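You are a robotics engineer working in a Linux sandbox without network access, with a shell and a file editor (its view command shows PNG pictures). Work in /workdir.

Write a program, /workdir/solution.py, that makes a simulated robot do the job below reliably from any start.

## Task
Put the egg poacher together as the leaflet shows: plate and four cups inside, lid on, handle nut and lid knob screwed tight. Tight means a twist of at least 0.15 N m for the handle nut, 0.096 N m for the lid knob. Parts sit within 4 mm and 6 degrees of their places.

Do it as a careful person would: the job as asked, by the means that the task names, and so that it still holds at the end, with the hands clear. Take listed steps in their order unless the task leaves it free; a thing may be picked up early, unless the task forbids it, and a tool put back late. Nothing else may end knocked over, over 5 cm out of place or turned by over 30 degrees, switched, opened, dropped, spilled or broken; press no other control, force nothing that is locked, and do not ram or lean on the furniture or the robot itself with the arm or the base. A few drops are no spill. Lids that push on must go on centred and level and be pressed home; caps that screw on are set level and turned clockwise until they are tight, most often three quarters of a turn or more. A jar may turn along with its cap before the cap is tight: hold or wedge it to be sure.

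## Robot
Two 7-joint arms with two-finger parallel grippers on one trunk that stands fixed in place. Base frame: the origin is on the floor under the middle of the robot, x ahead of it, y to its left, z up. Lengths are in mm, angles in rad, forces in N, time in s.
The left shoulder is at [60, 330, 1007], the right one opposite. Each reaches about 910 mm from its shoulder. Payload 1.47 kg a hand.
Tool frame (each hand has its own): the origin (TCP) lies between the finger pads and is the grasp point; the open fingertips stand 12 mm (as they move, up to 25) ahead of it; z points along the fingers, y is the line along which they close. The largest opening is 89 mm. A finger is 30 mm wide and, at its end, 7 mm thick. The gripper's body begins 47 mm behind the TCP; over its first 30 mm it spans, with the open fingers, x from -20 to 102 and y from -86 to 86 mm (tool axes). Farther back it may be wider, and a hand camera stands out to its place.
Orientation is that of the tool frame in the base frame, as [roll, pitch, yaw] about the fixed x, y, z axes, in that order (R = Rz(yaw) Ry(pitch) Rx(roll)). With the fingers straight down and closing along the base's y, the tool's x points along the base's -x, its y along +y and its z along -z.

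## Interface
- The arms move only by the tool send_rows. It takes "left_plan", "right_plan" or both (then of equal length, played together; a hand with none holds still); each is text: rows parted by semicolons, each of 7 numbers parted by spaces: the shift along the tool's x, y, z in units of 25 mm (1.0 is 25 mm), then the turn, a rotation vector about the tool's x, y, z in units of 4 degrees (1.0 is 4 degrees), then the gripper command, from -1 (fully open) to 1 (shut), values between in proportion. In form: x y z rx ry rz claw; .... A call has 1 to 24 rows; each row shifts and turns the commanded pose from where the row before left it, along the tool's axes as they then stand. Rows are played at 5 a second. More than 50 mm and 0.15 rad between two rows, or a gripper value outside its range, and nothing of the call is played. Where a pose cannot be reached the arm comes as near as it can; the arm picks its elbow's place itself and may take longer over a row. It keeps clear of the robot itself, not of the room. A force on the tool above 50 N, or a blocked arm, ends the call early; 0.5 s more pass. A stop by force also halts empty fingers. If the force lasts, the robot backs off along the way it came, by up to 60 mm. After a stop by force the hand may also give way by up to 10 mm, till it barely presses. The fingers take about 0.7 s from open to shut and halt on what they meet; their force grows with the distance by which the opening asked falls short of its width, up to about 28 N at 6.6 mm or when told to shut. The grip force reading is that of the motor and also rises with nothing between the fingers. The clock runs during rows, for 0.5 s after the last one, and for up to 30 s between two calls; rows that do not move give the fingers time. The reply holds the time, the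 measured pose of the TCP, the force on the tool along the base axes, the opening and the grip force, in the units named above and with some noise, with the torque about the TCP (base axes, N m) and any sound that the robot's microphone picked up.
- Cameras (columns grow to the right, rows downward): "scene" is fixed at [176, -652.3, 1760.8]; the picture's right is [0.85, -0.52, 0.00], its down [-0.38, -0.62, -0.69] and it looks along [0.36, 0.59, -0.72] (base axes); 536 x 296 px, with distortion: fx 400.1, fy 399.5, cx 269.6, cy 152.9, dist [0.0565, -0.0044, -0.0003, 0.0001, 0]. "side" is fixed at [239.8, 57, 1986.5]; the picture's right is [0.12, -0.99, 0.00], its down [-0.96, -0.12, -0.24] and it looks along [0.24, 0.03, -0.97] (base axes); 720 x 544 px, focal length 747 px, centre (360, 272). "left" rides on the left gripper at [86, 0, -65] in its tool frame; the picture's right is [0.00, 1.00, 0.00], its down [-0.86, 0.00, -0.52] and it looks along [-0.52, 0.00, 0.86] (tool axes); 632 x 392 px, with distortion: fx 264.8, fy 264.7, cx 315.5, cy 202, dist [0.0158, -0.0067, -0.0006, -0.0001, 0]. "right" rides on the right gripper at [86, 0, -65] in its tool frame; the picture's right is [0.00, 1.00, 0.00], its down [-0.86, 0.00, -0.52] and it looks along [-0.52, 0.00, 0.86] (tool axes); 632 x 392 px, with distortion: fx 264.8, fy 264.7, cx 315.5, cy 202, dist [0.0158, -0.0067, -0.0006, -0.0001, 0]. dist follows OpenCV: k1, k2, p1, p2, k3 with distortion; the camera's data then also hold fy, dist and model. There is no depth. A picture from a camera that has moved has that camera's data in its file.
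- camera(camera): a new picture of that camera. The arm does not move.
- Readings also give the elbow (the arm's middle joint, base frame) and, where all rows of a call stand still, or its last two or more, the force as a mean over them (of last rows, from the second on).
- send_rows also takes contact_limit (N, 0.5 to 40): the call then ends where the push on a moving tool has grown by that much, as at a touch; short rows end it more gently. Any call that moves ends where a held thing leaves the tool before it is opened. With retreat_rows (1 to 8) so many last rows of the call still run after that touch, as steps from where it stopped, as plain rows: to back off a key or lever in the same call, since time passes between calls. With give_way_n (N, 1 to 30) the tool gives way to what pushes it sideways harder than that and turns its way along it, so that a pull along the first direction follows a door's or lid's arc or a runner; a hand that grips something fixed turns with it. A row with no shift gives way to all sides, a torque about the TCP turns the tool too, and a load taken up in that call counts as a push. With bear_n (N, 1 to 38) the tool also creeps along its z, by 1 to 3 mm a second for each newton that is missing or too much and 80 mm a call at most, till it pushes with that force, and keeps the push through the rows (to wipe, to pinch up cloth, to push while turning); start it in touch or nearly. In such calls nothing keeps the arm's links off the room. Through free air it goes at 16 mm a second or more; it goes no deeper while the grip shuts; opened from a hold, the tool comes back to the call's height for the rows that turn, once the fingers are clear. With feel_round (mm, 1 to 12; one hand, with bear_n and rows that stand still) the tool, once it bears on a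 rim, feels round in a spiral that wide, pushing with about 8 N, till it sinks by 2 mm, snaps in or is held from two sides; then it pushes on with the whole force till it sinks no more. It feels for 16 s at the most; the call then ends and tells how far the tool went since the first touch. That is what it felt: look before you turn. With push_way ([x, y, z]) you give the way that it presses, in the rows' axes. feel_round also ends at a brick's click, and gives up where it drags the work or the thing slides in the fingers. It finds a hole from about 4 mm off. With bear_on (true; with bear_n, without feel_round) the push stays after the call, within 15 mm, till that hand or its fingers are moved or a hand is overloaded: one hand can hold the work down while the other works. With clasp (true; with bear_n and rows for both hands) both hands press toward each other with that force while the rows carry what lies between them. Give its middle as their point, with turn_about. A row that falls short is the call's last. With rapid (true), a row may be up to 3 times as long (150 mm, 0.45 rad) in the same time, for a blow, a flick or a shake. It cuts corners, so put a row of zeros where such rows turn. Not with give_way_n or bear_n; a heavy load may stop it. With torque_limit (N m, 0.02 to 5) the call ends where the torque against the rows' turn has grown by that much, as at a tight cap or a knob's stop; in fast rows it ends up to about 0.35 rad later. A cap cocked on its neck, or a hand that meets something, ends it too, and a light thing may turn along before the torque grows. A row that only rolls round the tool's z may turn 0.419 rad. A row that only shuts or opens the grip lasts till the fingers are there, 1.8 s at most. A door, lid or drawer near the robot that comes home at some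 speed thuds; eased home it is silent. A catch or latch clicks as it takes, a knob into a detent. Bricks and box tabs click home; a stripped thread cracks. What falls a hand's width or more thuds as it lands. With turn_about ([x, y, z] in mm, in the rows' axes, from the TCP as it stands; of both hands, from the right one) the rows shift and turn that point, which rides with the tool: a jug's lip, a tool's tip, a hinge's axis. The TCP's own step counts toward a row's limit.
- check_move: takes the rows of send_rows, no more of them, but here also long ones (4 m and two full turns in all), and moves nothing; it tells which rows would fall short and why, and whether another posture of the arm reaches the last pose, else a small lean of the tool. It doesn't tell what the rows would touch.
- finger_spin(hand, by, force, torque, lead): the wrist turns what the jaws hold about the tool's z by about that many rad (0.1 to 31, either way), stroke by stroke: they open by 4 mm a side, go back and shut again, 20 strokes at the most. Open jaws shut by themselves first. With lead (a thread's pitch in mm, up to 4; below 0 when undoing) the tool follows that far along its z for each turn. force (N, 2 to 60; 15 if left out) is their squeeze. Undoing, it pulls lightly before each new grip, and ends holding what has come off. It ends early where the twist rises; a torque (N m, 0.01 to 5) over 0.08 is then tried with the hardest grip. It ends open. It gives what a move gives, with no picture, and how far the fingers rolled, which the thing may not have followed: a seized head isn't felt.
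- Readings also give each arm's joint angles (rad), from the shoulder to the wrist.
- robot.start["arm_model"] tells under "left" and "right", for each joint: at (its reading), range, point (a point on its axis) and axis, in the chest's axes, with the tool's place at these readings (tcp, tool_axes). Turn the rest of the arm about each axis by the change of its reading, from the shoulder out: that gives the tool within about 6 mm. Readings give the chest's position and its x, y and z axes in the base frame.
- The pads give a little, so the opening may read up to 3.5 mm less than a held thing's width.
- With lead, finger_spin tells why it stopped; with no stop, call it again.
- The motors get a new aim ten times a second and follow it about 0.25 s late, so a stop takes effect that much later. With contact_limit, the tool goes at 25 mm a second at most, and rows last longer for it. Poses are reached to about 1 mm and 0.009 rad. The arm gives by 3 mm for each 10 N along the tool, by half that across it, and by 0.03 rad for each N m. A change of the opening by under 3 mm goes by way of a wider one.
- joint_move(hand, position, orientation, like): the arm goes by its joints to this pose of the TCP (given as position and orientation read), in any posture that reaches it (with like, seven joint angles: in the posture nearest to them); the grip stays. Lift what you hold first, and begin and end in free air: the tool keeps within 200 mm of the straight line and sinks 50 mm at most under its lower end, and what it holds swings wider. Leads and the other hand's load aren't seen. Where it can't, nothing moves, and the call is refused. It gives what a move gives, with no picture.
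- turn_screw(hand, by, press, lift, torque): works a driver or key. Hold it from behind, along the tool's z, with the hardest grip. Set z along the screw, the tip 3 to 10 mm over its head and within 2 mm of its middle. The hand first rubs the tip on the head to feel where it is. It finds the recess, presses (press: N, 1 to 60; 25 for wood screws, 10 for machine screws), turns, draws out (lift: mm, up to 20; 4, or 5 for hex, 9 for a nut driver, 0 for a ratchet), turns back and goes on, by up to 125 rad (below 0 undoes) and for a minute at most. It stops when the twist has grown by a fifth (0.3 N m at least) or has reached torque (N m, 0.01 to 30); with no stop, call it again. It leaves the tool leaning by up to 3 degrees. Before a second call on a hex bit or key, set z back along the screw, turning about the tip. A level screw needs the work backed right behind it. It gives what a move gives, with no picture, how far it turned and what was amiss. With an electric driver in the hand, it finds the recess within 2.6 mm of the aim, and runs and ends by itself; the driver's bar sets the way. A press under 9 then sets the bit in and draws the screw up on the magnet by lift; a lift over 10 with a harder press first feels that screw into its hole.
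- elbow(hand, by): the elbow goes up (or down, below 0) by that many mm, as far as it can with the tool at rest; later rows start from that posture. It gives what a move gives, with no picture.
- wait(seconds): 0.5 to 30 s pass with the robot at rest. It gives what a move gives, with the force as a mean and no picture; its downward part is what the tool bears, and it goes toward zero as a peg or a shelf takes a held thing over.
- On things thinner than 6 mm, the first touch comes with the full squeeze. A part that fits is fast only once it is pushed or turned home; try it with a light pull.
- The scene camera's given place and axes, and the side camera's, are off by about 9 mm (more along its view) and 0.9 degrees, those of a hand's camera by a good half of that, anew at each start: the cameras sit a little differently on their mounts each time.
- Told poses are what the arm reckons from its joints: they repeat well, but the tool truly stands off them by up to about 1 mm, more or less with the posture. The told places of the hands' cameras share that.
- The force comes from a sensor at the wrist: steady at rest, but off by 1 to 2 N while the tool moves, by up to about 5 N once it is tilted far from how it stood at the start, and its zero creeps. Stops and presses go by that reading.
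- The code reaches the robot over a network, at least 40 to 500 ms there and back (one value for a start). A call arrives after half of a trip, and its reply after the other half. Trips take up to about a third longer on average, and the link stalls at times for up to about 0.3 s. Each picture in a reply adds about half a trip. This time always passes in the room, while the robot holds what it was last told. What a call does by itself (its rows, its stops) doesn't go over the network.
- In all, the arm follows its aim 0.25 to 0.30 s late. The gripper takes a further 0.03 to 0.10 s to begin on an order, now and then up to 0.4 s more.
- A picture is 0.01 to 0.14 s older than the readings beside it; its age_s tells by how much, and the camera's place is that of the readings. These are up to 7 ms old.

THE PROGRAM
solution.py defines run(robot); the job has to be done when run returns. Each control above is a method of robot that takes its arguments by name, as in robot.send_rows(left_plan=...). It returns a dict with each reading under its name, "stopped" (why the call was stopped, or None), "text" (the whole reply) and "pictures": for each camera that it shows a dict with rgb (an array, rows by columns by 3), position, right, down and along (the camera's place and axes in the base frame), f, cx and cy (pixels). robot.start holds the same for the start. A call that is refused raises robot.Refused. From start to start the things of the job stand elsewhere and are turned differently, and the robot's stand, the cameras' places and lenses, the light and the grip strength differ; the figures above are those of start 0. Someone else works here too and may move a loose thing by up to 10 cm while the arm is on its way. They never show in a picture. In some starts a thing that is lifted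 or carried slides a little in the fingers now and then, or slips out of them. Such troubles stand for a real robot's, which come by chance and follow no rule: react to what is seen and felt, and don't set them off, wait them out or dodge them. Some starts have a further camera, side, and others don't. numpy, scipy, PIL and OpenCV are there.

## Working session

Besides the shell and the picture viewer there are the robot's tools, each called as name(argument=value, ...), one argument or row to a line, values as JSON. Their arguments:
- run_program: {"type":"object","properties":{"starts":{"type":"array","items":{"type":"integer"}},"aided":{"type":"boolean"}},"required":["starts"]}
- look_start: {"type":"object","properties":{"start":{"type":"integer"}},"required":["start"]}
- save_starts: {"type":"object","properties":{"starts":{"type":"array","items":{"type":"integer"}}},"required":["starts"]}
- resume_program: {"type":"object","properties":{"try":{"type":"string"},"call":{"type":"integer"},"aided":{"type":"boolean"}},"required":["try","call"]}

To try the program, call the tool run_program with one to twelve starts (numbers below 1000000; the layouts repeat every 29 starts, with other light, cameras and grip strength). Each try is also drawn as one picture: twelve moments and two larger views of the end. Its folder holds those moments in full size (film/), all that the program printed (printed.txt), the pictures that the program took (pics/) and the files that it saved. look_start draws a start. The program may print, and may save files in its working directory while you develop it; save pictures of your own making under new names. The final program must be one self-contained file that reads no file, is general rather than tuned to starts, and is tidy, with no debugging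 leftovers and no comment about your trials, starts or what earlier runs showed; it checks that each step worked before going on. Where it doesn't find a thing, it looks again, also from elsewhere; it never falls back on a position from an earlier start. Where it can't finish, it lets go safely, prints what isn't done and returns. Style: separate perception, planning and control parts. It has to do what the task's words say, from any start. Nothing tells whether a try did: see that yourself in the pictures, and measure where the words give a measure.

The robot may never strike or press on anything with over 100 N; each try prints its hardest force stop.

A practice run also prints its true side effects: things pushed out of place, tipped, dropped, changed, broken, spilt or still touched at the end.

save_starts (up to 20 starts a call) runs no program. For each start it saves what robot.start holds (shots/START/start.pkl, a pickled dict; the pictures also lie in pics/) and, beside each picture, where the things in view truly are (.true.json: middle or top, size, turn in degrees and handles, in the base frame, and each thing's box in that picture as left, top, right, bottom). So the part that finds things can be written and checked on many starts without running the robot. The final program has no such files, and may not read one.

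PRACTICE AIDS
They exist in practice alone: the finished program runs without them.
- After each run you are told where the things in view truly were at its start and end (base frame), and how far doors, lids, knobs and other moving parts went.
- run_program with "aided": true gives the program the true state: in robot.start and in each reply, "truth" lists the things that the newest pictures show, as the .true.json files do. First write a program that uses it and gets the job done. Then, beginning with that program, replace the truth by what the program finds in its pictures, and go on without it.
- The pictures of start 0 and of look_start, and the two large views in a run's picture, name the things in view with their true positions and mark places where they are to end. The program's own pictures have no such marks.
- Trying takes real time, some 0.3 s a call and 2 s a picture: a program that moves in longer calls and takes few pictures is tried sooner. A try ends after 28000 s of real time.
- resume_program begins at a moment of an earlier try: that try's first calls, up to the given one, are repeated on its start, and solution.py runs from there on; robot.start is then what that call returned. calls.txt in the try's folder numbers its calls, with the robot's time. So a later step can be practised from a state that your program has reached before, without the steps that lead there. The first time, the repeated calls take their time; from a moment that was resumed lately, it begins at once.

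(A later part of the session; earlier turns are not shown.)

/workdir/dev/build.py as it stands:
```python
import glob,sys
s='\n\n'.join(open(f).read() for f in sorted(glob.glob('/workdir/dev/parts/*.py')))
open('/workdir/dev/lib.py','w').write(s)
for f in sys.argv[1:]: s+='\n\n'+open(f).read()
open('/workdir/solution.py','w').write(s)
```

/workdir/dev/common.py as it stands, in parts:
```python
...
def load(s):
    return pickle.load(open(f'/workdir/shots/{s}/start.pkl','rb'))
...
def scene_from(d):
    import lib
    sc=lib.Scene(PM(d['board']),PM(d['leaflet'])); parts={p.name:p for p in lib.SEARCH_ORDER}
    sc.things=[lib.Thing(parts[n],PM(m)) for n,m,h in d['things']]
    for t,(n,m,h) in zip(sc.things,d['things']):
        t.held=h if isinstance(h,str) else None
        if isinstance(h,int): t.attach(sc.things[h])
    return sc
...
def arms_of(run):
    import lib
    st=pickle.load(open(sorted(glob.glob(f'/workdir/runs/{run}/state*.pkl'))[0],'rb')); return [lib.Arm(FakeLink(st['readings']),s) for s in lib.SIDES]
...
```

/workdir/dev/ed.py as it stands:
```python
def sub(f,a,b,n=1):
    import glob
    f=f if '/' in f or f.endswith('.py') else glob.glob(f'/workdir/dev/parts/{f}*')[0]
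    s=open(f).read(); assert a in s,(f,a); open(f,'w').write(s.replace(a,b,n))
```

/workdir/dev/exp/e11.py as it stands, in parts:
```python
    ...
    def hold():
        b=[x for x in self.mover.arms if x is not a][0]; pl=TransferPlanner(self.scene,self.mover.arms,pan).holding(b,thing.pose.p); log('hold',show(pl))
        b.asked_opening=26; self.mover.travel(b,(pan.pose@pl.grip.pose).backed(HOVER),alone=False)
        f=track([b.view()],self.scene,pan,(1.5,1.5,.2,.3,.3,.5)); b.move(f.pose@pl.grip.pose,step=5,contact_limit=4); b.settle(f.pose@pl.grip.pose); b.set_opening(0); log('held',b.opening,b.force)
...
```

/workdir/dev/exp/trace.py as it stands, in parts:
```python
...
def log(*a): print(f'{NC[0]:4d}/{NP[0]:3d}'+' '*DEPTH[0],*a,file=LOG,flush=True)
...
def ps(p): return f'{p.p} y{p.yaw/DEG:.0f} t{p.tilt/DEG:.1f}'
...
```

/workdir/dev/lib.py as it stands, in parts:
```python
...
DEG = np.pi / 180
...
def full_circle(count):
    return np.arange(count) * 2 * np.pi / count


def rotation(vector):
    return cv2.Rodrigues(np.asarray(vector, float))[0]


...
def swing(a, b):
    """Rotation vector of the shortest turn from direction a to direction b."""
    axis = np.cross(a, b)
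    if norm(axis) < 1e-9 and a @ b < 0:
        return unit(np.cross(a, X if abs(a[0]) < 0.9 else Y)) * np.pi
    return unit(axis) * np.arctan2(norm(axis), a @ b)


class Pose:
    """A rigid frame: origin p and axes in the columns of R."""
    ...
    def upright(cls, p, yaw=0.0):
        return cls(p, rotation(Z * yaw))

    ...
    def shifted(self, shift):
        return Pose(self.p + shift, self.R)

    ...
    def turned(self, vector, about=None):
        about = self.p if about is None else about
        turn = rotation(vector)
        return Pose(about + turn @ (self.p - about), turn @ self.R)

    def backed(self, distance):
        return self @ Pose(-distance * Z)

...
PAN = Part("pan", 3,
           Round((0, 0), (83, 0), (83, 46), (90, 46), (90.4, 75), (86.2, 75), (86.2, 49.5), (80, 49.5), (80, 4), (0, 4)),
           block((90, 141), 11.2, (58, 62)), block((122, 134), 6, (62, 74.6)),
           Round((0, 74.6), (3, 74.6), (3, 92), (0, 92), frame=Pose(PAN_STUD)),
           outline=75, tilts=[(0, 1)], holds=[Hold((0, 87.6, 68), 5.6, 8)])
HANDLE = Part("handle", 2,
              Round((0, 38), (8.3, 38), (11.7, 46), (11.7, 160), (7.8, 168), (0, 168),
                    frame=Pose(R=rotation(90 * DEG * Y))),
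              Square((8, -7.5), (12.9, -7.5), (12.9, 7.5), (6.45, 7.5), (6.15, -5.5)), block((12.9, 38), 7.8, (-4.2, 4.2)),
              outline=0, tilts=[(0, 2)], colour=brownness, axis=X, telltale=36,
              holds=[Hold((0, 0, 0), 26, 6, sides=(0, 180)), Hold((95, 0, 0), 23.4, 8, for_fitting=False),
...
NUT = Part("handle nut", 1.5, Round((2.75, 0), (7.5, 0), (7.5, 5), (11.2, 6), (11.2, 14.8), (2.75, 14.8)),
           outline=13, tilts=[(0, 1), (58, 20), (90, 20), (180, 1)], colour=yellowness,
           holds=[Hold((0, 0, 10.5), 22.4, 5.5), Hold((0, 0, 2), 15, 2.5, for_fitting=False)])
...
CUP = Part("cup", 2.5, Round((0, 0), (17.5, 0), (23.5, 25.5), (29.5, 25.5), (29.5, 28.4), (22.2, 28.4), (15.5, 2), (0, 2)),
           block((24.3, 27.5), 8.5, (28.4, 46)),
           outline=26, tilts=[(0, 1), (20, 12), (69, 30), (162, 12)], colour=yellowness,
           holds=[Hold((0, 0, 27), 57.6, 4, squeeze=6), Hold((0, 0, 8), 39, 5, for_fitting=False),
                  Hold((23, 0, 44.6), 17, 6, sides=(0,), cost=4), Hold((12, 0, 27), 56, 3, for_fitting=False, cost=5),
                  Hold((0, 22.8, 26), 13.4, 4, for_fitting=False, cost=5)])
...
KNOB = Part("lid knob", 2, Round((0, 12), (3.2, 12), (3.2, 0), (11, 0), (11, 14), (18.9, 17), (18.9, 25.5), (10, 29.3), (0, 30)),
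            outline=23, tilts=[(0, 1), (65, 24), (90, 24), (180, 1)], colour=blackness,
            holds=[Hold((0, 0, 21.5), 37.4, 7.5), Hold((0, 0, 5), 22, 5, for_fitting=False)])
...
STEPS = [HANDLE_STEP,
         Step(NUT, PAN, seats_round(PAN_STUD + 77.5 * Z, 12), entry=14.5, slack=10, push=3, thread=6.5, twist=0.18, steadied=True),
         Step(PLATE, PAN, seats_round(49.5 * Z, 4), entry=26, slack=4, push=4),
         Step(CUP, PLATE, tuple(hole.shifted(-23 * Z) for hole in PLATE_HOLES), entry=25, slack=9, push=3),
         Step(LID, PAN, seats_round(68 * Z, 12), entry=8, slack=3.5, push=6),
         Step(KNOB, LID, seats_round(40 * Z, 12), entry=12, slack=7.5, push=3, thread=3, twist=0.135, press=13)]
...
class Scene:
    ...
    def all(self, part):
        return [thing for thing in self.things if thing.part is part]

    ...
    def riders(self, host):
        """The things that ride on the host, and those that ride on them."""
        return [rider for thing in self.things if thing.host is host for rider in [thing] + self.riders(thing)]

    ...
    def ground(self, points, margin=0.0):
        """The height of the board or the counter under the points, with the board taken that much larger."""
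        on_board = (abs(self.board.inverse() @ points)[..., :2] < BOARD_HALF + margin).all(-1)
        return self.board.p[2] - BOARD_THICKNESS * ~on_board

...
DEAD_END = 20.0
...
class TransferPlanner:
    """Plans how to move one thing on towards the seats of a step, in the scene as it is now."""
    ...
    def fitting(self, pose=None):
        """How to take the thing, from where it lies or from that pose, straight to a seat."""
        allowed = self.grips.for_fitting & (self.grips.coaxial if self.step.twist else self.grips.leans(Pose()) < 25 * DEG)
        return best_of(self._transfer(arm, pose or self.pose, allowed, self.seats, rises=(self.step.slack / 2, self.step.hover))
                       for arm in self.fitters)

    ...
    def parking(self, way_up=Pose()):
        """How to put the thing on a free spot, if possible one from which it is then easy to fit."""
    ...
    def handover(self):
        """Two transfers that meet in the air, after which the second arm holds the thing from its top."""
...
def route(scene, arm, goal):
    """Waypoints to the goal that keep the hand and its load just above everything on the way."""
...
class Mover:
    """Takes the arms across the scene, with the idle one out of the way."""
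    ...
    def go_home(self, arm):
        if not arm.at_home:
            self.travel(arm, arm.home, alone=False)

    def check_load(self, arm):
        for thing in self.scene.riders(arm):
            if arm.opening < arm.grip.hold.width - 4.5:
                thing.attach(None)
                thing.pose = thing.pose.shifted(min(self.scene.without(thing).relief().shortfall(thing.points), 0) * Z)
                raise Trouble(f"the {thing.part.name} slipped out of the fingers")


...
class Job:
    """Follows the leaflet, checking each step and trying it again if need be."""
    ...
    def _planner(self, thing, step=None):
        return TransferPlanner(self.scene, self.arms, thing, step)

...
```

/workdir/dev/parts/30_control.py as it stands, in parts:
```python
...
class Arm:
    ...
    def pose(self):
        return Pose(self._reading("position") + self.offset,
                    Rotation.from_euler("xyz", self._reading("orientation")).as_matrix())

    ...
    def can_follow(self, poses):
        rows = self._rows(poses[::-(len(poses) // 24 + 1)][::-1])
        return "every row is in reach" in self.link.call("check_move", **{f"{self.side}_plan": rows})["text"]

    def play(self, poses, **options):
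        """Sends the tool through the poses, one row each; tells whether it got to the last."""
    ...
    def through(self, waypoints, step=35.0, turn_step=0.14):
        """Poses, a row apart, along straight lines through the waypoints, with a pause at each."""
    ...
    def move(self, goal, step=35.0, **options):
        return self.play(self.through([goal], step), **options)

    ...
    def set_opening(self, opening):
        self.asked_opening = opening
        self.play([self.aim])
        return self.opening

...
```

```bash
cd /workdir/dev; cat > e.py <<'E'
from ed import sub
sub('24','''    def putting_down(self, arm, grip, way_up):''','''    def righting(self):
        """A transfer or a handover that stands the thing upright; failing that, one that leaves it less far over or elsewhere."""
        tilts = [tilt * DEG for tilt, _ in self.part.tilts if 30 < tilt < self.pose.tilt / DEG - 10]
        ways = [self.pose.turned(swing(self.pose.z, Z) * (1 - tilt / self.pose.tilt)) for tilt in tilts] + [self.pose]
        return self.parking() or self.handover() or next(filter(None, map(self.parking, ways)), None)

    def putting_down(self, arm, grip, way_up):''')
sub('40','''        planner = self._planner(thing, step)
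        match planner.parking() or planner.handover() or planner.parking(thing.pose):''','''        match self._planner(thing, step).righting():''')
sub('40','''        for most_cost in (4, DEAD_END, DEAD_END):''','''        for most_cost in (4, DEAD_END, DEAD_END, DEAD_END):''')
E
python3 e.py; python3 build.py exp/trace.py; cat > t_sweep.py <<'E'
from common import *; from lib import *; import sys,time
k,n=map(int,sys.argv[1].split('/')); run='027_start147'; arms=arms_of(run)
ST={HANDLE:37,NUT:84,CUP:1168,KNOB:1405}; rng=np.random.default_rng(int(sys.argv[3]) if len(sys.argv)>3 else 0); cases=[]
for part in (NUT,KNOB,CUP,HANDLE):
    if part.name.split()[-1] not in sys.argv[2]: continue
    lies=[rotation(t*DEG*X) for t in (45,90,135,180)] if part is HANDLE else [rotation(t*DEG*Y) for t,_ in part.tilts if t>30]
    for R in lies:
        for xy in ((320,90),(400,-250),(640,-330),(830,-330),(400,500),(680,260)):
            for yaw in full_circle(3)+rng.uniform(0,2):
                spin=rotation(rng.uniform(0,6.28)*Z) if part in (NUT,KNOB) else rotation(np.pi*Z) if part is CUP and R[2,2]<0 else np.eye(3)
                cases.append((part,xy,yaw,R@spin))
for part,xy,yaw,R in cases[k::n]:
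    sc=scene_from(pickle.load(open(f'/workdir/runs/{run}/state{ST[part]}.pkl','rb'))); th=sc.all(part)[0]; step=next(s for s in STEPS if s.part is part)
    sc.things=[t for t in sc.things if t is th or t.part is PAN or t.host]
    p=Pose.upright((*xy,0),yaw)@Pose(R=R)@Pose(-part.middle); pts=p@part.surface; th.pose=p.shifted((sc.ground(pts)-pts[:,2]).max()*Z)
    o=f'{part.name} {xy} y{yaw/DEG:.0f} t{th.pose.tilt/DEG:.0f}:'; t0=time.time(); ok=False
    for most in (4,20,20,20,20):
        P=TransferPlanner(sc,arms,th,step); f=P.fitting()
        if f and f.cost<most: ok=True; break
        r=P.righting()
        if r is None: o+=' NONE'; break
        if isinstance(r,Transfer): th.pose=r.goal; o+=f' park{r.goal.tilt/DEG:.0f}'
        else:
            th.pose=r[1].goal; g=TransferPlanner(sc,arms,th,step).putting_down(r[1].arm,r[1].grip,Pose()); o+=' hand'
            if g is None: o+=' NOPUT'; break
            th.pose=g
    print(o,'ok' if ok else 'FAIL','%.0fs'%(time.time()-t0),flush=True)
E
(./py t_sweep.py 0/2 nut,knob,cup,handle > sw0.txt 2>&1 & ./py t_sweep.py 1/2 nut,knob,cup,handle > sw1.txt 2>&1; wait); cat sw0.txt sw1.txt | sed 's/(.*) y[0-9]* //; s/ [0-9]*s$//' | sort | uniq -c; grep -h FAIL sw?.txt
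```

```text
     18 cup t162: hand ok
      1 cup t69: hand ok
     17 cup t69: park0 ok
     18 handle nut t180: hand ok
     16 handle nut t58: park0 ok
      2 handle nut t58: park58 park0 ok
      2 handle nut t90: park0 ok
     16 handle nut t90: park58 park0 ok
     18 handle t135: hand ok
     18 handle t180: hand ok
      7 handle t45: hand ok
     11 handle t45: park0 ok
     18 handle t90: hand ok
     18 lid knob t180: hand ok
     18 lid knob t65: park0 ok
      4 lid knob t90: hand ok
     14 lid knob t90: park0 ok
```

```bash
cd /workdir/runs; grep -H "hand_over" 02[2-7]_*/log.txt | sed 's/<.*//; s/log.txt: *[0-9]*\/ *[0-9]*//' | sort | uniq -c | grep -v "hand_over handle $"; cat ../dev/exp/e12.py; cat 02[2,5-7]_*/printed.txt | sort | uniq -c | sort -rn
```

```text
      1 022_start57/ hand_over lid knob 
      1 023_start59/ hand_over lid knob 
      5 023_start68/ hand_over cup 
      1 023_start73/ hand_over lid knob 
      2 023_start76/ hand_over lid knob 
      1 024_start106/ hand_over handle nut 
      1 024_start113/ hand_over lid knob 
      1 024_start115/ hand_over lid knob 
      1 024_start91/ hand_over handle nut 
      4 025_start120/ hand_over handle nut 
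      1 025_start121/ hand_over lid knob 
      1 026_start129/ hand_over handle nut 
      1 026_start134/ hand_over lid knob 
      2 027_start144/ hand_over lid knob 
      1 027_start163/ hand_over lid knob 
# deliberate drops over the assembly, to exercise the recovery
_seat12=Hands.seat; DROPS={}; RNG=[None]
def seat12(self,thing,plan,step):
    arm=plan.arm
    if RNG[0] is None: RNG[0]=np.random.default_rng(int(abs(arm.mount.error.p[0])*1e6))
    r=RNG[0]; first=thing not in DROPS; DROPS[thing]=1
    if first and r.random()<(0.4 if thing.part is CUP else 0.8 if thing.part is NUT else 0.4):
        hover=(plan.goal@plan.grip.pose).shifted(step.hover*Z); back=unit((arm.aim.p-hover.p)*[1,1,0])
        d=r.choice([0,20,35,50,65,85]); hover=hover.shifted(d*back)
        if d: hover=route(self.scene,arm,hover)[-2] if len(route(self.scene,arm,hover))>2 else hover
        self.mover.travel(arm,hover); log('DROP',thing.part.name,d,ps(thing.pose))
        arm.set_opening(plan.grip.hold.width+8); arm.move(arm.aim.shifted(10*Z)); arm.set_opening(0); self.mover.check_load(arm)
    return _seat12(self,thing,plan,step)
Hands.seat=seat12
Job.ATTEMPTS=8
     33 Trying again: the handle has shifted too far in the fingers.
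      5 Trying again: the lid knob slipped out of the fingers.
      5 Trying again: the handle slipped out of the fingers.
      4 Trying again: the handle nut slipped out of the fingers.
      4 Trying again: the handle nut is not where it was.
      3 Trying again: no way was found to fit the handle nut.
      3 Not fitted: handle, handle nut, plate, cup, cup, cup, cup, lid, lid knob; the handle has shifted too far in the fingers.
      2 Trying again: the plate is not where it was.
      2 Trying again: the lid knob is not where it was.
      2 Trying again: the handle is not where it was.
      2 Trying again: the fingers did not close on the handle nut.
      2 Trying again: the cup is not where it was.
      1 Trying again: the plate slipped out of the fingers.
      1 Trying again: the lid is not where it was.
      1 Trying again: the fingers did not close on the cup.
      1 Trying again: the cup would not go in.
      1 Trying again: the cup slipped out of the fingers.
      1 Trying again: the cup has shifted too far in the fingers.
      1 Trying again: the cup does not sit right.
      1 Trying again: joint_move was refused: it found no way there; nothing moved.
```

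```bash
cd /workdir/runs; f(){ sed 's/handle nut/nut/g; s/ch\[.*\] c/c/; s/send_rows {.contact_limit.: .} row//' | cut -c1-170; }; grep -A22 "hand_over handle nut" 026_start129/log.txt | f; echo; grep -B12 -A3 "TROUBLE the lid knob slipped" 027_start144/log.txt 025_start121/log.txt -h | f; echo; grep -A9 "hand_over cup" 023_start68/log.txt | f | head -40
```

```text
 278/ 71 hand_over nut <right c3.1 gap20 w15 g[  7.8  -1.7 -21. ] lean90 tw35 -> [421.3  -6.4 901.4] y-180 t90.0> <left c3.1 gap16 w22.4 g[ 0.4 -0.1 33.7] lean90 tw55 -> 
 278/ 71  grasp nut <right c3.1 gap20 w15 g[  7.8  -1.7 -21. ] lean90 tw35 -> [421.3  -6.4 901.4] y-180 t90.0>
 283/ 72    = track nut fit [527.9 -74.8 754.8] y179 t180.0 s0.29 n153 c0.76   
 285/ 73    = track nut fit [527.9 -74.8 754.8] y179 t180.0 s0.00 n10 c0.30   
 291/ 73   = grasp  op 14.8 local [ 0.5 -0.1  0. ] 
 295/ 74    = track nut fit [420.3  -6.  901.8] y-178 t91.0 s0.30 n78 c0.71   
 295/ 74   = track_in_hand nut fit [420.3  -6.  901.8] y-178 t91.0 s0.30 n78 c0.71   
 297/ 74  grasp nut <left c3.1 gap16 w22.4 g[ 0.4 -0.1 33.7] lean90 tw55 -> [421.3  -6.4 901.4] y-180 t90.0>
 300/ 75    = track nut fit [420.4  -6.4 902.4] y-177 t91.0 s0.39 n103 c0.49   
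 302/ 76    = track nut fit [420.7  -6.  901.5] y-178 t90.7 s0.40 n110 c0.57   
 305/ 76   = grasp  op 22.4 local [-0.   0.1  0.1] 
 307/ 76  = putting_down  [460.  -20.  739.9] y60 t0.0  
 307/ 76 put_down left nut [460.  -20.  739.9] y60 t0.0
 312/ 76    .  17 (left hand): touch   p [459.9 -21.2 772.9] F [-0.2, 0.0, 0.5] Tz -0.03 op 22.4
 314/ 76 locate nut
 325/ 79   = refind nut fit [460.3 -21.8 740. ] y60 t0.0 s0.47 n301 c0.64   
 334/ 82  = refind_assembly  fit [656.3   6.3 750. ] y-90 t0.0 s0.46 n2601 ch[0.3 0.3 0.5][ 0. -0. -0.]   
 334/ 82 grasp nut <right c0.0 gap20 w22.4 g[ 0.1  0.4 30.4] lean0 tw-5 -> [ 655.8 -121.7  827.5] y30 t0.0>
 337/ 83   = track nut fit [460.6 -22.4 740. ] y60 t0.0 s0.43 n107 c0.78   
 339/ 84   = track nut fit [460.5 -22.  740. ] y60 t0.0 s0.36 n113 c0.76   
 342/ 84  = grasp  op 22.4 local [ 0.2 -0.1  0. ] 
 346/ 85    = track nut fit [ 655.1 -121.5  853.1] y30 t1.2 s0.39 n76 c0.70   
 346/ 85   = track_in_hand nut fit [ 655.1 -121.5  853.1] y30 t1.2 s0.39 n76 c0.70   

 490/117  = _check lid  misfit [0.  0.3 0.4] 
 491/117 ===== _fit_all step lid knob t=966
 491/117 locate lid knob
 500/120   = refind lid knob fit [502.8 522.8 770.3] y-180 t180.0 s0.49 n499 c0.42   
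 500/120  = parking  None  
 500/120  = handover    
 500/120 hand_over lid knob <left c0.2 gap20 w22 g[  0.2   0.3 -15.4] lean90 tw126 -> [480.4  11.5 925.5] y180 t90.0> <right c0.2 gap16 w37.4 g[ 0.3  0.3 38.5] lean90 tw3
 500/120  grasp lid knob <left c0.2 gap20 w22 g[  0.2   0.3 -15.4] lean90 tw126 -> [480.4  11.5 925.5] y180 t90.0>
 503/121    = track lid knob fit [503.  522.3 770.3] y-180 t180.0 s0.59 n170 c0.53   
 505/122    = track lid knob fit [503.  522.2 770.3] y-180 t180.0 s0.54 n167 c0.50   
 511/122   = grasp  op 21.5 local [-0.1  0.  -0.6] 
 514/122    . send_rows {} row 7 (left hand): the held thing left the tool   p [500.  507.  920.8] F [0.0, -1.2, 0.3] Tz -0.01 op 0.0
 514/122  TROUBLE the lid knob slipped out of the fingers
 515/122 locate lid knob
 524/125   = refind lid knob fit [499.5 526.6 770.4] y3 t180.0 s0.51 n501 c0.41   
 524/125  = parking  None  
--
 628/122   = track lid fit [646.3 -44.2 818.1] y-30 t0.3 s0.44 n2125 ch[-0.   0.   0.1][0.2 0.3 0.7]   
 628/122  = _check lid  misfit [0.  0.1 0.4] 
 629/122 ===== _fit_all step lid knob t=1231
 629/122 locate lid knob
 639/125   = refind lid knob fit [454.4 257.8 740.3] y0 t0.0 s0.50 n303 c0.53   
 651/128  = refind_assembly  fit [643.9 -44.2 750.4] y-91 t0.1 s0.42 n3156 ch[-2.4  0.1  0.4][ 0.   0.  -0.1]   
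 651/128 grasp lid knob <right c0.5 gap20 w37.4 g[-0.4  0.  38.5] lean0 tw4 -> [644.  -44.2 858.5] y-60 t0.3>
 655/129   = track lid knob fit [453.1 258.1 740.3] y0 t0.0 s0.54 n106 c0.56   
 657/130   = track lid knob fit [453.  258.1 740.3] y0 t0.0 s0.53 n116 c0.47   
 663/130  = grasp  op 37.6 local [-0.1 -0.6  0.1] 
 666/130    . send_rows {} row 15 (right hand): the held thing left the tool   p [585.9  41.8 922.8] F [1.5, -1.7, 0.8] Tz 0.01 op 0.0
 666/130    SOUND heard: thud
 666/130  TROUBLE the lid knob slipped out of the fingers
 667/130 locate lid knob
 679/133   = refind lid knob fit [619.2  95.6 779.4] y180 t180.0 s0.44 n517 c0.77   
 689/136   = refind lid knob fit [619.1  95.7 779.4] y-180 t180.0 s0.47 n469 c0.69   

 585/129 hand_over cup <right c0.2 gap20 w39 g[ -0.3  -0.3 -11.3] lean90 tw43 -> [540.  -16.6 939.4] y0 t90.0> <left c0.2 gap16 w57.6 g[ 0.3  0.2 44.5] lean90 tw-58 -> [5
 585/129  grasp cup <right c0.2 gap20 w39 g[ -0.3  -0.3 -11.3] lean90 tw43 -> [540.  -16.6 939.4] y0 t90.0>
 588/130    = track cup fit [510.9 -74.  832.9] y-12 t177.0 s0.33 n211 c0.77 | err [ 0.7 -0.7  9.9] y97 t0  
 590/131    = track cup fit [510.9 -73.8 832.9] y-12 t176.9 s0.27 n200 c0.73 | err [ 0.8 -0.5  9.9] y97 t0  
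 597/131   TROUBLE the fingers did not close on the cup
 598/131 locate cup
 608/134   = refind cup fit [511.1 -73.3 833.2] y-161 t177.0 s0.31 n533 c0.76 | err [ 0.8 -0.3 10.2] y97 t0  16s
 608/134  = parking  None  
 608/134  = handover    
 608/134 hand_over cup <right c0.2 gap20 w39 g[  0.1   0.4 -11.3] lean90 tw43 -> [540.4 -16.6 939.4] y-180 t90.0> <left c0.2 gap16 w57.6 g[ 0.1  0.4 44.5] lean90 tw137 ->
 608/134  grasp cup <right c0.2 gap20 w39 g[  0.1   0.4 -11.3] lean90 tw43 -> [540.4 -16.6 939.4] y-180 t90.0>
 611/135    = track cup fit [511.4 -73.6 833.2] y-161 t176.9 s0.33 n211 c0.84 | err [ 1.2 -0.7 10.2] y97 t0  
 613/136    = track cup fit [510.9 -73.4 833.2] y-161 t176.9 s0.27 n202 c0.72 | err [ 0.6 -0.5 10.2] y97 t0  
 618/136   TROUBLE the fingers did not close on the cup
 619/136 locate cup
 628/139   = refind cup fit [509.6 -73.4 834. ] y-175 t179.6 s0.31 n543 c0.75 | err [ 0.5 -0.4 11. ] y97 t0  16s
 628/139  = parking  None  
 628/139  = handover    
 628/139 hand_over cup <right c0.2 gap20 w39 g[  0.1   0.4 -11.3] lean90 tw43 -> [540.4 -16.6 939.4] y-180 t90.0> <left c0.2 gap16 w57.6 g[ 0.3  0.2 44.5] lean90 tw92 -> 
 628/139  grasp cup <right c0.2 gap20 w39 g[  0.1   0.4 -11.3] lean90 tw43 -> [540.4 -16.6 939.4] y-180 t90.0>
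 631/140    = track cup fit [510.2 -73.5 834. ] y-175 t179.6 s0.30 n216 c0.81 | err [ 1.1 -0.6 11. ] y97 t0  
 633/141    = track cup fit [510.3 -73.3 834. ] y-175 t179.6 s0.22 n205 c0.79 | err [ 1.1 -0.4 11. ] y97 t0  
 640/141   TROUBLE the fingers did not close on the cup
 641/141 locate cup
 650/144   = refind cup fit [511.2 -73.6 832.9] y-160 t176.9 s0.33 n537 c0.74 | err [ 0.9 -0.4  9.9] y97 t0  16s
 650/144  = parking  None  
 650/144  = handover    
 650/144 hand_over cup <right c0.2 gap20 w39 g[  0.    0.4 -11.3] lean90 tw50 -> [420.1 -16.6 932.9] y-27 t90.0> <left c0.2 gap16 w57.6 g[ 0.3 -0.2 44.5] lean90 tw10 -> [
 650/144  grasp cup <right c0.2 gap20 w39 g[  0.    0.4 -11.3] lean90 tw50 -> [420.1 -16.6 932.9] y-27 t90.0>
 653/145    = track cup fit [511.2 -73.9 832.9] y-160 t176.8 s0.34 n210 c0.78 | err [ 0.9 -0.6  9.9] y97 t0  
 655/146    = track cup fit [511.  -74.  832.9] y-160 t176.8 s0.27 n205 c0.78 | err [ 0.7 -0.7  9.9] y97 t0  
 662/146   TROUBLE the fingers did not close on the cup
 663/146 locate cup
 672/149   = refind cup fit [510.9 -73.4 832.8] y-160 t177.5 s0.33 n533 c0.70 | err [ 0.9 -0.3  9.8] y97 t0  15s
 672/149  = parking  None  
 672/149  = handover    
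 672/149 hand_over cup <right c0.2 gap20 w39 g[  0.    0.4 -11.3] lean90 tw-62 -> [539.7 -16.6 967.3] y-180 t90.0> <left c0.2 gap16 w57.6 g[-0.3  0.3 44.5] lean90 tw-73 -
 672/149  grasp cup <right c0.2 gap20 w39 g[  0.    0.4 -11.3] lean90 tw-62 -> [539.7 -16.6 967.3] y-180 t90.0>
 675/150    = track cup fit [510.6 -73.9 832.8] y-160 t177.5 s0.33 n210 c0.85 | err [ 0.5 -0.7  9.8] y97 t0  
 677/151    = track cup fit [510.7 -73.8 832.8] y-160 t177.4 s0.27 n202 c0.78 | err [ 0.6 -0.7  9.8] y97 t0  
```

```bash
cd /workdir/dev; cat > exp/e13.py <<'E'
# deliberate drops at random points of the carries, to exercise the recovery
_travel13=Mover.travel; DROPS={}; RNG=[None]
def travel13(self,arm,goal,alone=True):
    load=self.scene.riders(arm)
    if load and load[0].part is not PAN:
        if RNG[0] is None: RNG[0]=np.random.default_rng(int(abs(arm.mount.error.p[0])*1e6))
        r=RNG[0]; thing=load[0]
        if DROPS.get(thing,0)<1 and r.random()<0.45:
            DROPS[thing]=DROPS.get(thing,0)+1
            for other in self.arms:
                if alone and other is not arm: self.go_home(other)
            poses=arm.through(route(self.scene,arm,goal))
            if arm.can_follow(poses):
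                cut=int(r.integers(max(len(poses)//3,1),len(poses)))
                arm.play(poses[:cut]); self.check_load(arm); log('DROP',thing.part.name,cut,len(poses),ps(thing.pose))
                rest=[p for p in poses[cut:cut+2] if p.p[2]>=arm.aim.p[2]-1] or [arm.aim]
                arm.asked_opening=min(arm.grip.hold.width+14,89); arm.play(rest); arm.move(arm.aim.backed(12)); arm.set_opening(0); self.check_load(arm)
    return _travel13(self,arm,goal,alone)
Mover.travel=travel13
Job.ATTEMPTS=9
E
python3 build.py exp/trace.py exp/e13.py
```

```text
(no output)
```

run_program(
  starts=[200,203,205,207,210,212,214,217,219,221,223,226],
  aided=true,
)

```text
start 200: the program ran to its end; ended at 2358 s after 1149 calls; force stops 0; side effects: none; picture: runs/028_start200/film.png
truly, at the start (base frame, mm): pan handle middle [486.0, -315.0, 760.0], turned -179.0 degrees; cup plate middle [590.0, 48.0, 761.0], turned -90.0 degrees; egg cup middle [461.0, -227.0, 763.0], turned -17.0 degrees; egg cup middle [830.0, -452.0, 763.0], turned -121.0 degrees; egg cup middle [651.0, -343.0, 773.0], turned -17.0 degrees; egg cup middle [466.0, -439.0, 763.0], turned -111.0 degrees; poacher lid middle [699.0, 202.0, 776.0], turned -90.0 degrees; handle nut middle [742.0, -472.0, 757.0], turned -129.0 degrees; lid knob middle [591.0, 318.0, 756.0], turned -32.0 degrees
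truly, at the end (base frame, mm): pan handle middle [645.0, -350.0, 820.0], turned -90.0 degrees; cup plate middle [646.0, -144.0, 811.0], turned -91.0 degrees; egg cup middle [681.0, -179.0, 800.0], turned -137.0 degrees; egg cup middle [681.0, -109.0, 800.0], turned -46.0 degrees; egg cup middle [612.0, -178.0, 800.0], turned 135.0 degrees; egg cup middle [611.0, -109.0, 800.0], turned 44.0 degrees; poacher lid middle [647.0, -145.0, 844.0], turned -169.0 degrees; handle nut middle [645.0, -273.0, 835.0], turned -134.0 degrees; lid knob middle [647.0, -145.0, 873.0], turned -156.0 degrees
Trying again: the cup slipped out of the fingers.
Trying again: the hand met something on its way to the handle.
Trying again: the hand met something on its way to the handle.
Trying again: the hand met something on its way to the handle.
Trying again: the hand met something on its way to the handle.
Trying again: the hand met something on its way to the handle.
Trying again: the hand met something on its way to the handle.
Trying again: the hand met something on its way to the handle.
Trying again: the hand met something on its way to the handle.
Trying again: the handle nut is not where it was.
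Trying again: the right arm was stopped on its way.
Trying again: the cup slipped out of the fingers.
Trying again: the cup slipped out of the fingers.
Trying again: the cup slipped out of the fingers.
Trying again: the lid slipped out of the fingers.
Trying again: the lid knob slipped out of the fingers.

start 203: the program ran to its end; ended at 1931 s after 843 calls; force stops 0; side effects: none; picture: runs/028_start203/film.png
truly, at the start (base frame, mm): pan handle middle [498.0, -232.0, 762.0], turned 178.0 degrees; cup plate middle [590.0, 248.0, 761.0], turned -90.0 degrees; egg cup middle [761.0, -169.0, 773.0], turned -60.0 degrees; egg cup middle [786.0, -263.0, 773.0], turned 149.0 degrees; egg cup middle [590.0, -167.0, 773.0], turned 69.0 degrees; egg cup middle [660.0, -315.0, 773.0], turned 152.0 degrees; poacher lid middle [624.0, 496.0, 776.0], turned -161.0 degrees; handle nut middle [454.0, 43.0, 747.0], turned 160.0 degrees; lid knob middle [454.0, 154.0, 755.0], turned 74.0 degrees; poacher pan middle [645.0, 29.0, 796.0], turned -90.0 degrees; blue prep board middle [645.0, 80.0, 751.0], turned -90.0 degrees
truly, at the end (base frame, mm): pan handle middle [644.0, -151.0, 820.0], turned -90.0 degrees; cup plate middle [646.0, 54.0, 811.0], turned -91.0 degrees; egg cup middle [612.0, 89.0, 800.0], turned 44.0 degrees; egg cup middle [680.0, 89.0, 800.0], turned -44.0 degrees; egg cup middle [611.0, 19.0, 800.0], turned 135.0 degrees; egg cup middle [681.0, 19.0, 800.0], turned -135.0 degrees; poacher lid middle [647.0, 54.0, 844.0], turned 141.0 degrees; handle nut middle [644.0, -73.0, 835.0], turned 104.0 degrees; lid knob middle [647.0, 54.0, 873.0], turned -134.0 degrees; poacher pan middle [645.0, 28.0, 796.0], turned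 -90.0 degrees; blue prep board middle [645.0, 80.0, 751.0], turned -90.0 degrees
Trying again: the plate slipped out of the fingers.
Trying again: the cup slipped out of the fingers.
Trying again: the cup slipped out of the fingers.
Trying again: the lid slipped out of the fingers.
Trying again: the lid knob slipped out of the fingers.

start 205: the program ran to its end; ended at 1542 s after 725 calls; force stops 0; side effects: none; picture: runs/028_start205/film.png
truly, at the start (base frame, mm): pan handle middle [500.0, -207.0, 770.0], turned -90.0 degrees; cup plate middle [540.0, 248.0, 761.0], turned -90.0 degrees; egg cup middle [613.0, -302.0, 773.0], turned -21.0 degrees; egg cup middle [734.0, -215.0, 773.0], turned 62.0 degrees; egg cup middle [422.0, -203.0, 763.0], turned -81.0 degrees; egg cup middle [410.0, -50.0, 765.0], turned 120.0 degrees; poacher lid middle [646.0, 467.0, 776.0], turned 8.0 degrees; handle nut middle [425.0, -122.0, 750.0], turned 66.0 degrees; lid knob middle [418.0, 480.0, 755.0], turned -53.0 degrees; poacher pan middle [595.0, 29.0, 796.0], turned -90.0 degrees; blue prep board middle [595.0, 80.0, 751.0], turned -90.0 degrees
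truly, at the end (base frame, mm): pan handle middle [591.0, -150.0, 820.0], turned -91.0 degrees; cup plate middle [594.0, 54.0, 811.0], turned -91.0 degrees; egg cup middle [560.0, 21.0, 800.0], turned 134.0 degrees; egg cup middle [560.0, 90.0, 800.0], turned 44.0 degrees; egg cup middle [629.0, 89.0, 800.0], turned -46.0 degrees; egg cup middle [628.0, 20.0, 800.0], turned -136.0 degrees; poacher lid middle [595.0, 54.0, 844.0], turned -67.0 degrees; handle nut middle [592.0, -73.0, 835.0], turned -103.0 degrees; lid knob middle [595.0, 54.0, 873.0], turned -156.0 degrees; poacher pan middle [593.0, 28.0, 796.0], turned -91.0 degrees; blue prep board middle [595.0, 80.0, 751.0], turned -90.0 degrees
Trying again: the cup slipped out of the fingers.
Trying again: the cup slipped out of the fingers.
Trying again: the lid slipped out of the fingers.

start 207: the program ran to its end; ended at 2199 s after 952 calls; force stops 0; side effects: none; picture: runs/028_start207/film.png
truly, at the start (base frame, mm): pan handle middle [460.0, -271.0, 762.0], turned -12.0 degrees; cup plate middle [405.0, 215.0, 758.0], turned 91.0 degrees; egg cup middle [402.0, -95.0, 763.0], turned -74.0 degrees; egg cup middle [664.0, -322.0, 773.0], turned 171.0 degrees; egg cup middle [651.0, -233.0, 773.0], turned -123.0 degrees; egg cup middle [627.0, -421.0, 763.0], turned -57.0 degrees; poacher lid middle [642.0, 396.0, 776.0], turned -100.0 degrees; handle nut middle [436.0, -200.0, 750.0], turned 178.0 degrees; lid knob middle [473.0, 385.0, 765.0], turned -109.0 degrees; poacher pan middle [595.0, -21.0, 796.0], turned -90.0 degrees; blue prep board middle [595.0, 30.0, 751.0], turned -90.0 degrees
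truly, at the end (base frame, mm): pan handle middle [595.0, -199.0, 812.0], turned -90.0 degrees; cup plate middle [405.0, 215.0, 758.0], turned 91.0 degrees; egg cup middle [400.0, -102.0, 763.0], turned -75.0 degrees; egg cup middle [664.0, -322.0, 773.0], turned 171.0 degrees; egg cup middle [651.0, -233.0, 773.0], turned -123.0 degrees; egg cup middle [627.0, -421.0, 763.0], turned -57.0 degrees; poacher lid middle [642.0, 396.0, 776.0], turned -100.0 degrees; handle nut middle [417.0, -73.0, 750.0], turned -55.0 degrees; lid knob middle [473.0, 385.0, 765.0], turned -109.0 degrees; poacher pan middle [595.0, -20.0, 796.0], turned -90.0 degrees; blue prep board middle [595.0, 30.0, 751.0], turned -90.0 degrees
Trying again: the handle slipped out of the fingers.
Trying again: the handle nut slipped out of the fingers.
Trying again: no way was found to take the handle nut.
Trying again: no way was found to take the handle nut.
Trying again: no way was found to take the handle nut.
Trying again: no way was found to take the handle nut.
Trying again: no way was found to take the handle nut.
Trying again: no way was found to take the handle nut.
Trying again: no way was found to take the handle nut.
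Not fitted: handle nut, plate, cup, cup, cup, cup, lid, lid knob; no way was found to take the handle nut.

start 210: the program ran to its end; ended at 2010 s after 821 calls; force stops 0; side effects: none; picture: runs/028_start210/film.png
truly, at the start (base frame, mm): pan handle middle [461.0, -269.0, 762.0], turned 59.0 degrees; cup plate middle [540.0, 198.0, 761.0], turned -90.0 degrees; egg cup middle [781.0, -236.0, 763.0], turned 141.0 degrees; egg cup middle [618.0, -199.0, 773.0], turned 177.0 degrees; egg cup middle [449.0, -59.0, 773.0], turned -100.0 degrees; egg cup middle [646.0, -296.0, 773.0], turned -53.0 degrees; poacher lid middle [649.0, 352.0, 776.0], turned -90.0 degrees; handle nut middle [417.0, 81.0, 747.0], turned 134.0 degrees; lid knob middle [429.0, 324.0, 755.0], turned 27.0 degrees; poacher pan middle [595.0, -21.0, 796.0], turned -90.0 degrees; blue prep board middle [595.0, 30.0, 751.0], turned -90.0 degrees
truly, at the end (base frame, mm): pan handle middle [594.0, -200.0, 820.0], turned -90.0 degrees; cup plate middle [594.0, 6.0, 811.0], turned -88.0 degrees; egg cup middle [631.0, -28.0, 800.0], turned -133.0 degrees; egg cup middle [559.0, 39.0, 800.0], turned 47.0 degrees; egg cup middle [561.0, -29.0, 800.0], turned 137.0 degrees; egg cup middle [628.0, 42.0, 800.0], turned -44.0 degrees; poacher lid middle [596.0, 4.0, 844.0], turned -164.0 degrees; handle nut middle [594.0, -123.0, 835.0], turned 118.0 degrees; lid knob middle [596.0, 4.0, 873.0], turned -46.0 degrees; poacher pan middle [595.0, -21.0, 796.0], turned -90.0 degrees; blue prep board middle [595.0, 30.0, 751.0], turned -90.0 degrees
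Trying again: the cup slipped out of the fingers.
Trying again: the handle slipped out of the fingers.
Trying again: the handle nut slipped out of the fingers.
Trying again: the plate slipped out of the fingers.
Trying again: the cup slipped out of the fingers.
Trying again: the cup slipped out of the fingers.
Trying again: the cup slipped out of the fingers.

start 212: the program ran to its end; ended at 1038 s after 402 calls; force stops 0; side effects: none; picture: runs/028_start212/film.png
truly, at the start (base frame, mm): pan handle middle [647.0, -262.0, 762.0], turned -4.0 degrees; cup plate middle [540.0, 248.0, 761.0], turned -90.0 degrees; egg cup middle [724.0, -149.0, 773.0], turned -45.0 degrees; egg cup middle [423.0, -85.0, 763.0], turned -107.0 degrees; egg cup middle [531.0, -189.0, 773.0], turned 126.0 degrees; egg cup middle [650.0, -364.0, 763.0], turned 43.0 degrees; poacher lid middle [649.0, 402.0, 776.0], turned -90.0 degrees; handle nut middle [463.0, -248.0, 757.0], turned -140.0 degrees; lid knob middle [463.0, 445.0, 765.0], turned -13.0 degrees; poacher pan middle [595.0, 29.0, 796.0], turned -90.0 degrees; blue prep board middle [595.0, 80.0, 751.0], turned -90.0 degrees
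truly, at the end (base frame, mm): pan handle middle [590.0, -150.0, 820.0], turned -91.0 degrees; cup plate middle [595.0, 56.0, 811.0], turned -91.0 degrees; egg cup middle [697.0, 2.0, 775.0], turned -23.0 degrees; egg cup middle [628.0, 21.0, 800.0], turned -137.0 degrees; egg cup middle [531.0, -189.0, 773.0], turned 126.0 degrees; egg cup middle [650.0, -364.0, 763.0], turned 43.0 degrees; poacher lid middle [649.0, 402.0, 776.0], turned -90.0 degrees; handle nut middle [592.0, -73.0, 835.0], turned -134.0 degrees; lid knob middle [463.0, 445.0, 765.0], turned -13.0 degrees; poacher pan middle [593.0, 29.0, 796.0], turned -91.0 degrees; blue prep board middle [595.0, 80.0, 751.0], turned -90.0 degrees
Trying again: the handle slipped out of the fingers.
Trying again: the cup slipped out of the fingers.
Trying again: the cup slipped out of the fingers.
Trying again: no way was found to take the cup.
Trying again: no way was found to take the cup.
Trying again: no way was found to take the cup.
Trying again: no way was found to take the cup.
Trying again: no way was found to take the cup.
Trying again: no way was found to take the cup.
Not fitted: cup, cup, cup, lid, lid knob; no way was found to take the cup.

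start 214: the program ran to its end; ended at 1783 s after 828 calls; force stops 0; side effects: none; picture: runs/028_start214/film.png
truly, at the start (base frame, mm): pan handle middle [453.0, -239.0, 752.0], turned -70.0 degrees; cup plate middle [534.0, 187.0, 761.0], turned 5.0 degrees; egg cup middle [835.0, -295.0, 763.0], turned -174.0 degrees; egg cup middle [743.0, -238.0, 773.0], turned -107.0 degrees; egg cup middle [655.0, -290.0, 773.0], turned -80.0 degrees; egg cup middle [628.0, -404.0, 773.0], turned 169.0 degrees; poacher lid middle [506.0, 384.0, 772.0], turned -91.0 degrees; handle nut middle [778.0, -364.0, 757.0], turned -121.0 degrees; lid knob middle [466.0, 6.0, 755.0], turned 158.0 degrees
truly, at the end (base frame, mm): pan handle middle [642.0, -249.0, 820.0], turned -91.0 degrees; cup plate middle [645.0, -44.0, 811.0], turned -1.0 degrees; egg cup middle [609.0, -77.0, 800.0], turned 134.0 degrees; egg cup middle [679.0, -79.0, 800.0], turned -136.0 degrees; egg cup middle [680.0, -9.0, 800.0], turned -47.0 degrees; egg cup middle [611.0, -8.0, 800.0], turned 45.0 degrees; poacher lid middle [646.0, -43.0, 844.0], turned 146.0 degrees; handle nut middle [643.0, -172.0, 835.0], turned -120.0 degrees; lid knob middle [646.0, -43.0, 873.0], turned -118.0 degrees
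Trying again: the cup slipped out of the fingers.
Trying again: the plate slipped out of the fingers.
Trying again: the cup slipped out of the fingers.
Trying again: the fingers did not close on the cup.
Trying again: the fingers did not close on the cup.
Trying again: the lid knob slipped out of the fingers.

start 217: the program ran to its end; ended at 1820 s after 851 calls; force stops 0; side effects: none; picture: runs/028_start217/film.png
truly, at the start (base frame, mm): pan handle middle [536.0, -256.0, 760.0], turned -154.0 degrees; cup plate middle [640.0, 248.0, 761.0], turned -90.0 degrees; egg cup middle [764.0, -151.0, 773.0], turned -9.0 degrees; egg cup middle [867.0, -255.0, 767.0], turned 56.0 degrees; egg cup middle [673.0, -185.0, 773.0], turned 159.0 degrees; egg cup middle [721.0, -361.0, 763.0], turned -4.0 degrees; poacher lid middle [587.0, 516.0, 772.0], turned -91.0 degrees; handle nut middle [552.0, -97.0, 757.0], turned 41.0 degrees; lid knob middle [507.0, 370.0, 755.0], turned 165.0 degrees
truly, at the end (base frame, mm): pan handle middle [679.0, -154.0, 820.0], turned -90.0 degrees; cup plate middle [681.0, 52.0, 811.0], turned -89.0 degrees; egg cup middle [646.0, 17.0, 800.0], turned 136.0 degrees; egg cup middle [645.0, 86.0, 800.0], turned 47.0 degrees; egg cup middle [714.0, 88.0, 800.0], turned -45.0 degrees; egg cup middle [715.0, 18.0, 816.0], turned 23.0 degrees; poacher lid middle [587.0, 517.0, 772.0], turned -91.0 degrees; handle nut middle [679.0, -77.0, 835.0], turned 16.0 degrees; lid knob middle [507.0, 370.0, 755.0], turned 165.0 degrees
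Trying again: the handle slipped out of the fingers.
Trying again: the handle would not go in.
Trying again: the cup slipped out of the fingers.
Trying again: the cup slipped out of the fingers.
Trying again: the cup slipped out of the fingers.
Trying again: the hand met something on its way to the cup.
Trying again: the hand met something on its way to the cup.
Trying again: the hand met something on its way to the cup.
Trying again: the hand met something on its way to the cup.
Trying again: the hand met something on its way to the cup.
Not fitted: cup, lid, lid knob; the hand met something on its way to the cup.

start 219: the program ran to its end; ended at 2145 s after 926 calls; force stops 0; side effects: none; picture: runs/028_start219/film.png
truly, at the start (base frame, mm): pan handle middle [403.0, -315.0, 757.0], turned -24.0 degrees; cup plate middle [402.0, 101.0, 758.0], turned -2.0 degrees; egg cup middle [597.0, -296.0, 773.0], turned -20.0 degrees; egg cup middle [728.0, -410.0, 773.0], turned 99.0 degrees; egg cup middle [403.0, -146.0, 763.0], turned 67.0 degrees; egg cup middle [622.0, -519.0, 763.0], turned -14.0 degrees; poacher lid middle [643.0, 303.0, 776.0], turned 11.0 degrees; handle nut middle [687.0, -340.0, 757.0], turned 159.0 degrees; lid knob middle [628.0, 58.0, 765.0], turned 156.0 degrees; poacher pan middle [595.0, -121.0, 796.0], turned -90.0 degrees; blue prep board middle [595.0, -70.0, 751.0], turned -90.0 degrees
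truly, at the end (base frame, mm): pan handle middle [589.0, -300.0, 820.0], turned -92.0 degrees; cup plate middle [595.0, -96.0, 811.0], turned -1.0 degrees; egg cup middle [631.0, -62.0, 800.0], turned -46.0 degrees; egg cup middle [559.0, -130.0, 800.0], turned 134.0 degrees; egg cup middle [561.0, -62.0, 800.0], turned 43.0 degrees; egg cup middle [678.0, -291.0, 775.0], turned -86.0 degrees; poacher lid middle [643.0, 303.0, 776.0], turned 11.0 degrees; handle nut middle [591.0, -223.0, 835.0], turned -13.0 degrees; lid knob middle [628.0, 58.0, 765.0], turned 156.0 degrees; poacher pan middle [593.0, -121.0, 796.0], turned -91.0 degrees; blue prep board middle [595.0, -70.0, 751.0], turned -90.0 degrees
Trying again: the cup slipped out of the fingers.
Trying again: the handle slipped out of the fingers.
Trying again: the handle slipped out of the fingers.
Trying again: the handle nut slipped out of the fingers.
Trying again: the handle nut slipped out of the fingers.
Trying again: the plate slipped out of the fingers.
Trying again: the cup slipped out of the fingers.
Trying again: the right arm did not get where it was sent.
Trying again: the right arm did not get where it was sent.
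Trying again: the right arm did not get where it was sent.
Trying again: the right arm did not get where it was sent.
Trying again: the right arm did not get where it was sent.
Trying again: the right arm did not get where it was sent.
Trying again: the right arm did not get where it was sent.
Not fitted: cup, lid, lid knob; the right arm did not get where it was sent.

start 221: the program ran to its end; ended at 2153 s after 944 calls; force stops 0; side effects: none; picture: runs/028_start221/film.png
truly, at the start (base frame, mm): pan handle middle [516.0, -344.0, 751.0], turned 85.0 degrees; cup plate middle [640.0, 198.0, 761.0], turned -90.0 degrees; egg cup middle [715.0, -240.0, 773.0], turned -87.0 degrees; egg cup middle [703.0, -420.0, 763.0], turned -69.0 degrees; egg cup middle [497.0, -62.0, 763.0], turned -137.0 degrees; egg cup middle [895.0, -281.0, 763.0], turned -35.0 degrees; poacher lid middle [749.0, 352.0, 776.0], turned -90.0 degrees; handle nut middle [554.0, -205.0, 757.0], turned -62.0 degrees; lid knob middle [576.0, 526.0, 755.0], turned 16.0 degrees; poacher pan middle [695.0, -21.0, 796.0], turned -90.0 degrees; blue prep board middle [695.0, 30.0, 751.0], turned -90.0 degrees
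truly, at the end (base frame, mm): pan handle middle [650.0, -200.0, 820.0], turned -91.0 degrees; cup plate middle [655.0, 6.0, 811.0], turned -90.0 degrees; egg cup middle [689.0, -30.0, 800.0], turned -136.0 degrees; egg cup middle [620.0, 41.0, 800.0], turned 44.0 degrees; egg cup middle [689.0, 40.0, 800.0], turned -45.0 degrees; egg cup middle [620.0, -28.0, 800.0], turned 135.0 degrees; poacher lid middle [655.0, 5.0, 844.0], turned 147.0 degrees; handle nut middle [652.0, -123.0, 835.0], turned -91.0 degrees; lid knob middle [655.0, 5.0, 873.0], turned -159.0 degrees; poacher pan middle [654.0, -21.0, 796.0], turned -91.0 degrees; blue prep board middle [695.0, 30.0, 751.0], turned -90.0 degrees
Trying again: the handle slipped out of the fingers.
Trying again: the cup slipped out of the fingers.
Trying again: the lid slipped out of the fingers.
Trying again: the lid slipped out of the fingers.
Trying again: the lid knob slipped out of the fingers.

start 223: the program ran to its end; ended at 2134 s after 919 calls; force stops 0; side effects: none; picture: runs/028_start223/film.png
truly, at the start (base frame, mm): pan handle middle [596.0, -322.0, 762.0], turned -119.0 degrees; cup plate middle [456.0, 206.0, 758.0], turned 175.0 degrees; egg cup middle [816.0, -234.0, 763.0], turned -144.0 degrees; egg cup middle [758.0, -366.0, 773.0], turned -80.0 degrees; egg cup middle [457.0, -1.0, 765.0], turned 97.0 degrees; egg cup middle [460.0, -87.0, 763.0], turned 124.0 degrees; poacher lid middle [699.0, 352.0, 776.0], turned -90.0 degrees; handle nut middle [779.0, -158.0, 757.0], turned -60.0 degrees; lid knob middle [502.0, 359.0, 765.0], turned 167.0 degrees
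truly, at the end (base frame, mm): pan handle middle [641.0, -201.0, 820.0], turned -91.0 degrees; cup plate middle [645.0, 5.0, 811.0], turned 178.0 degrees; egg cup middle [679.0, -31.0, 800.0], turned -137.0 degrees; egg cup middle [611.0, 42.0, 800.0], turned 42.0 degrees; egg cup middle [681.0, 38.0, 800.0], turned -46.0 degrees; egg cup middle [610.0, -28.0, 800.0], turned 133.0 degrees; poacher lid middle [646.0, 4.0, 844.0], turned -146.0 degrees; handle nut middle [642.0, -123.0, 835.0], turned -61.0 degrees; lid knob middle [646.0, 4.0, 873.0], turned 112.0 degrees
Trying again: the handle slipped out of the fingers.
Trying again: the handle nut slipped out of the fingers.
Trying again: the plate slipped out of the fingers.
Trying again: the cup slipped out of the fingers.
Trying again: the cup slipped out of the fingers.
Trying again: the cup slipped out of the fingers.

start 226: the program ran to its end; ended at 1565 s after 693 calls; force stops 0; side effects: none; picture: runs/028_start226/film.png
truly, at the start (base frame, mm): pan handle middle [457.0, -253.0, 762.0], turned -163.0 degrees; cup plate middle [540.0, 198.0, 761.0], turned -90.0 degrees; egg cup middle [703.0, -170.0, 773.0], turned -70.0 degrees; egg cup middle [792.0, -290.0, 763.0], turned 26.0 degrees; egg cup middle [531.0, -363.0, 773.0], turned -144.0 degrees; egg cup middle [698.0, -360.0, 773.0], turned 41.0 degrees; poacher lid middle [644.0, 413.0, 776.0], turned 174.0 degrees; handle nut middle [772.0, -216.0, 747.0], turned -142.0 degrees; lid knob middle [666.0, 213.0, 765.0], turned 176.0 degrees; poacher pan middle [595.0, -21.0, 796.0], turned -90.0 degrees; blue prep board middle [595.0, 30.0, 751.0], turned -90.0 degrees
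truly, at the end (base frame, mm): pan handle middle [594.0, -200.0, 820.0], turned -91.0 degrees; cup plate middle [596.0, 5.0, 811.0], turned -90.0 degrees; egg cup middle [630.0, 39.0, 800.0], turned -44.0 degrees; egg cup middle [563.0, -31.0, 800.0], turned 135.0 degrees; egg cup middle [631.0, -29.0, 800.0], turned -135.0 degrees; egg cup middle [562.0, 40.0, 800.0], turned 45.0 degrees; poacher lid middle [596.0, 5.0, 844.0], turned 120.0 degrees; handle nut middle [595.0, -123.0, 835.0], turned -116.0 degrees; lid knob middle [596.0, 5.0, 873.0], turned 121.0 degrees; poacher pan middle [595.0, -21.0, 796.0], turned -90.0 degrees; blue prep board middle [595.0, 30.0, 751.0], turned -90.0 degrees
Trying again: the handle nut slipped out of the fingers.
Trying again: the plate slipped out of the fingers.
Trying again: the cup slipped out of the fingers.
Trying again: the cup slipped out of the fingers.
Trying again: the cup slipped out of the fingers.
```

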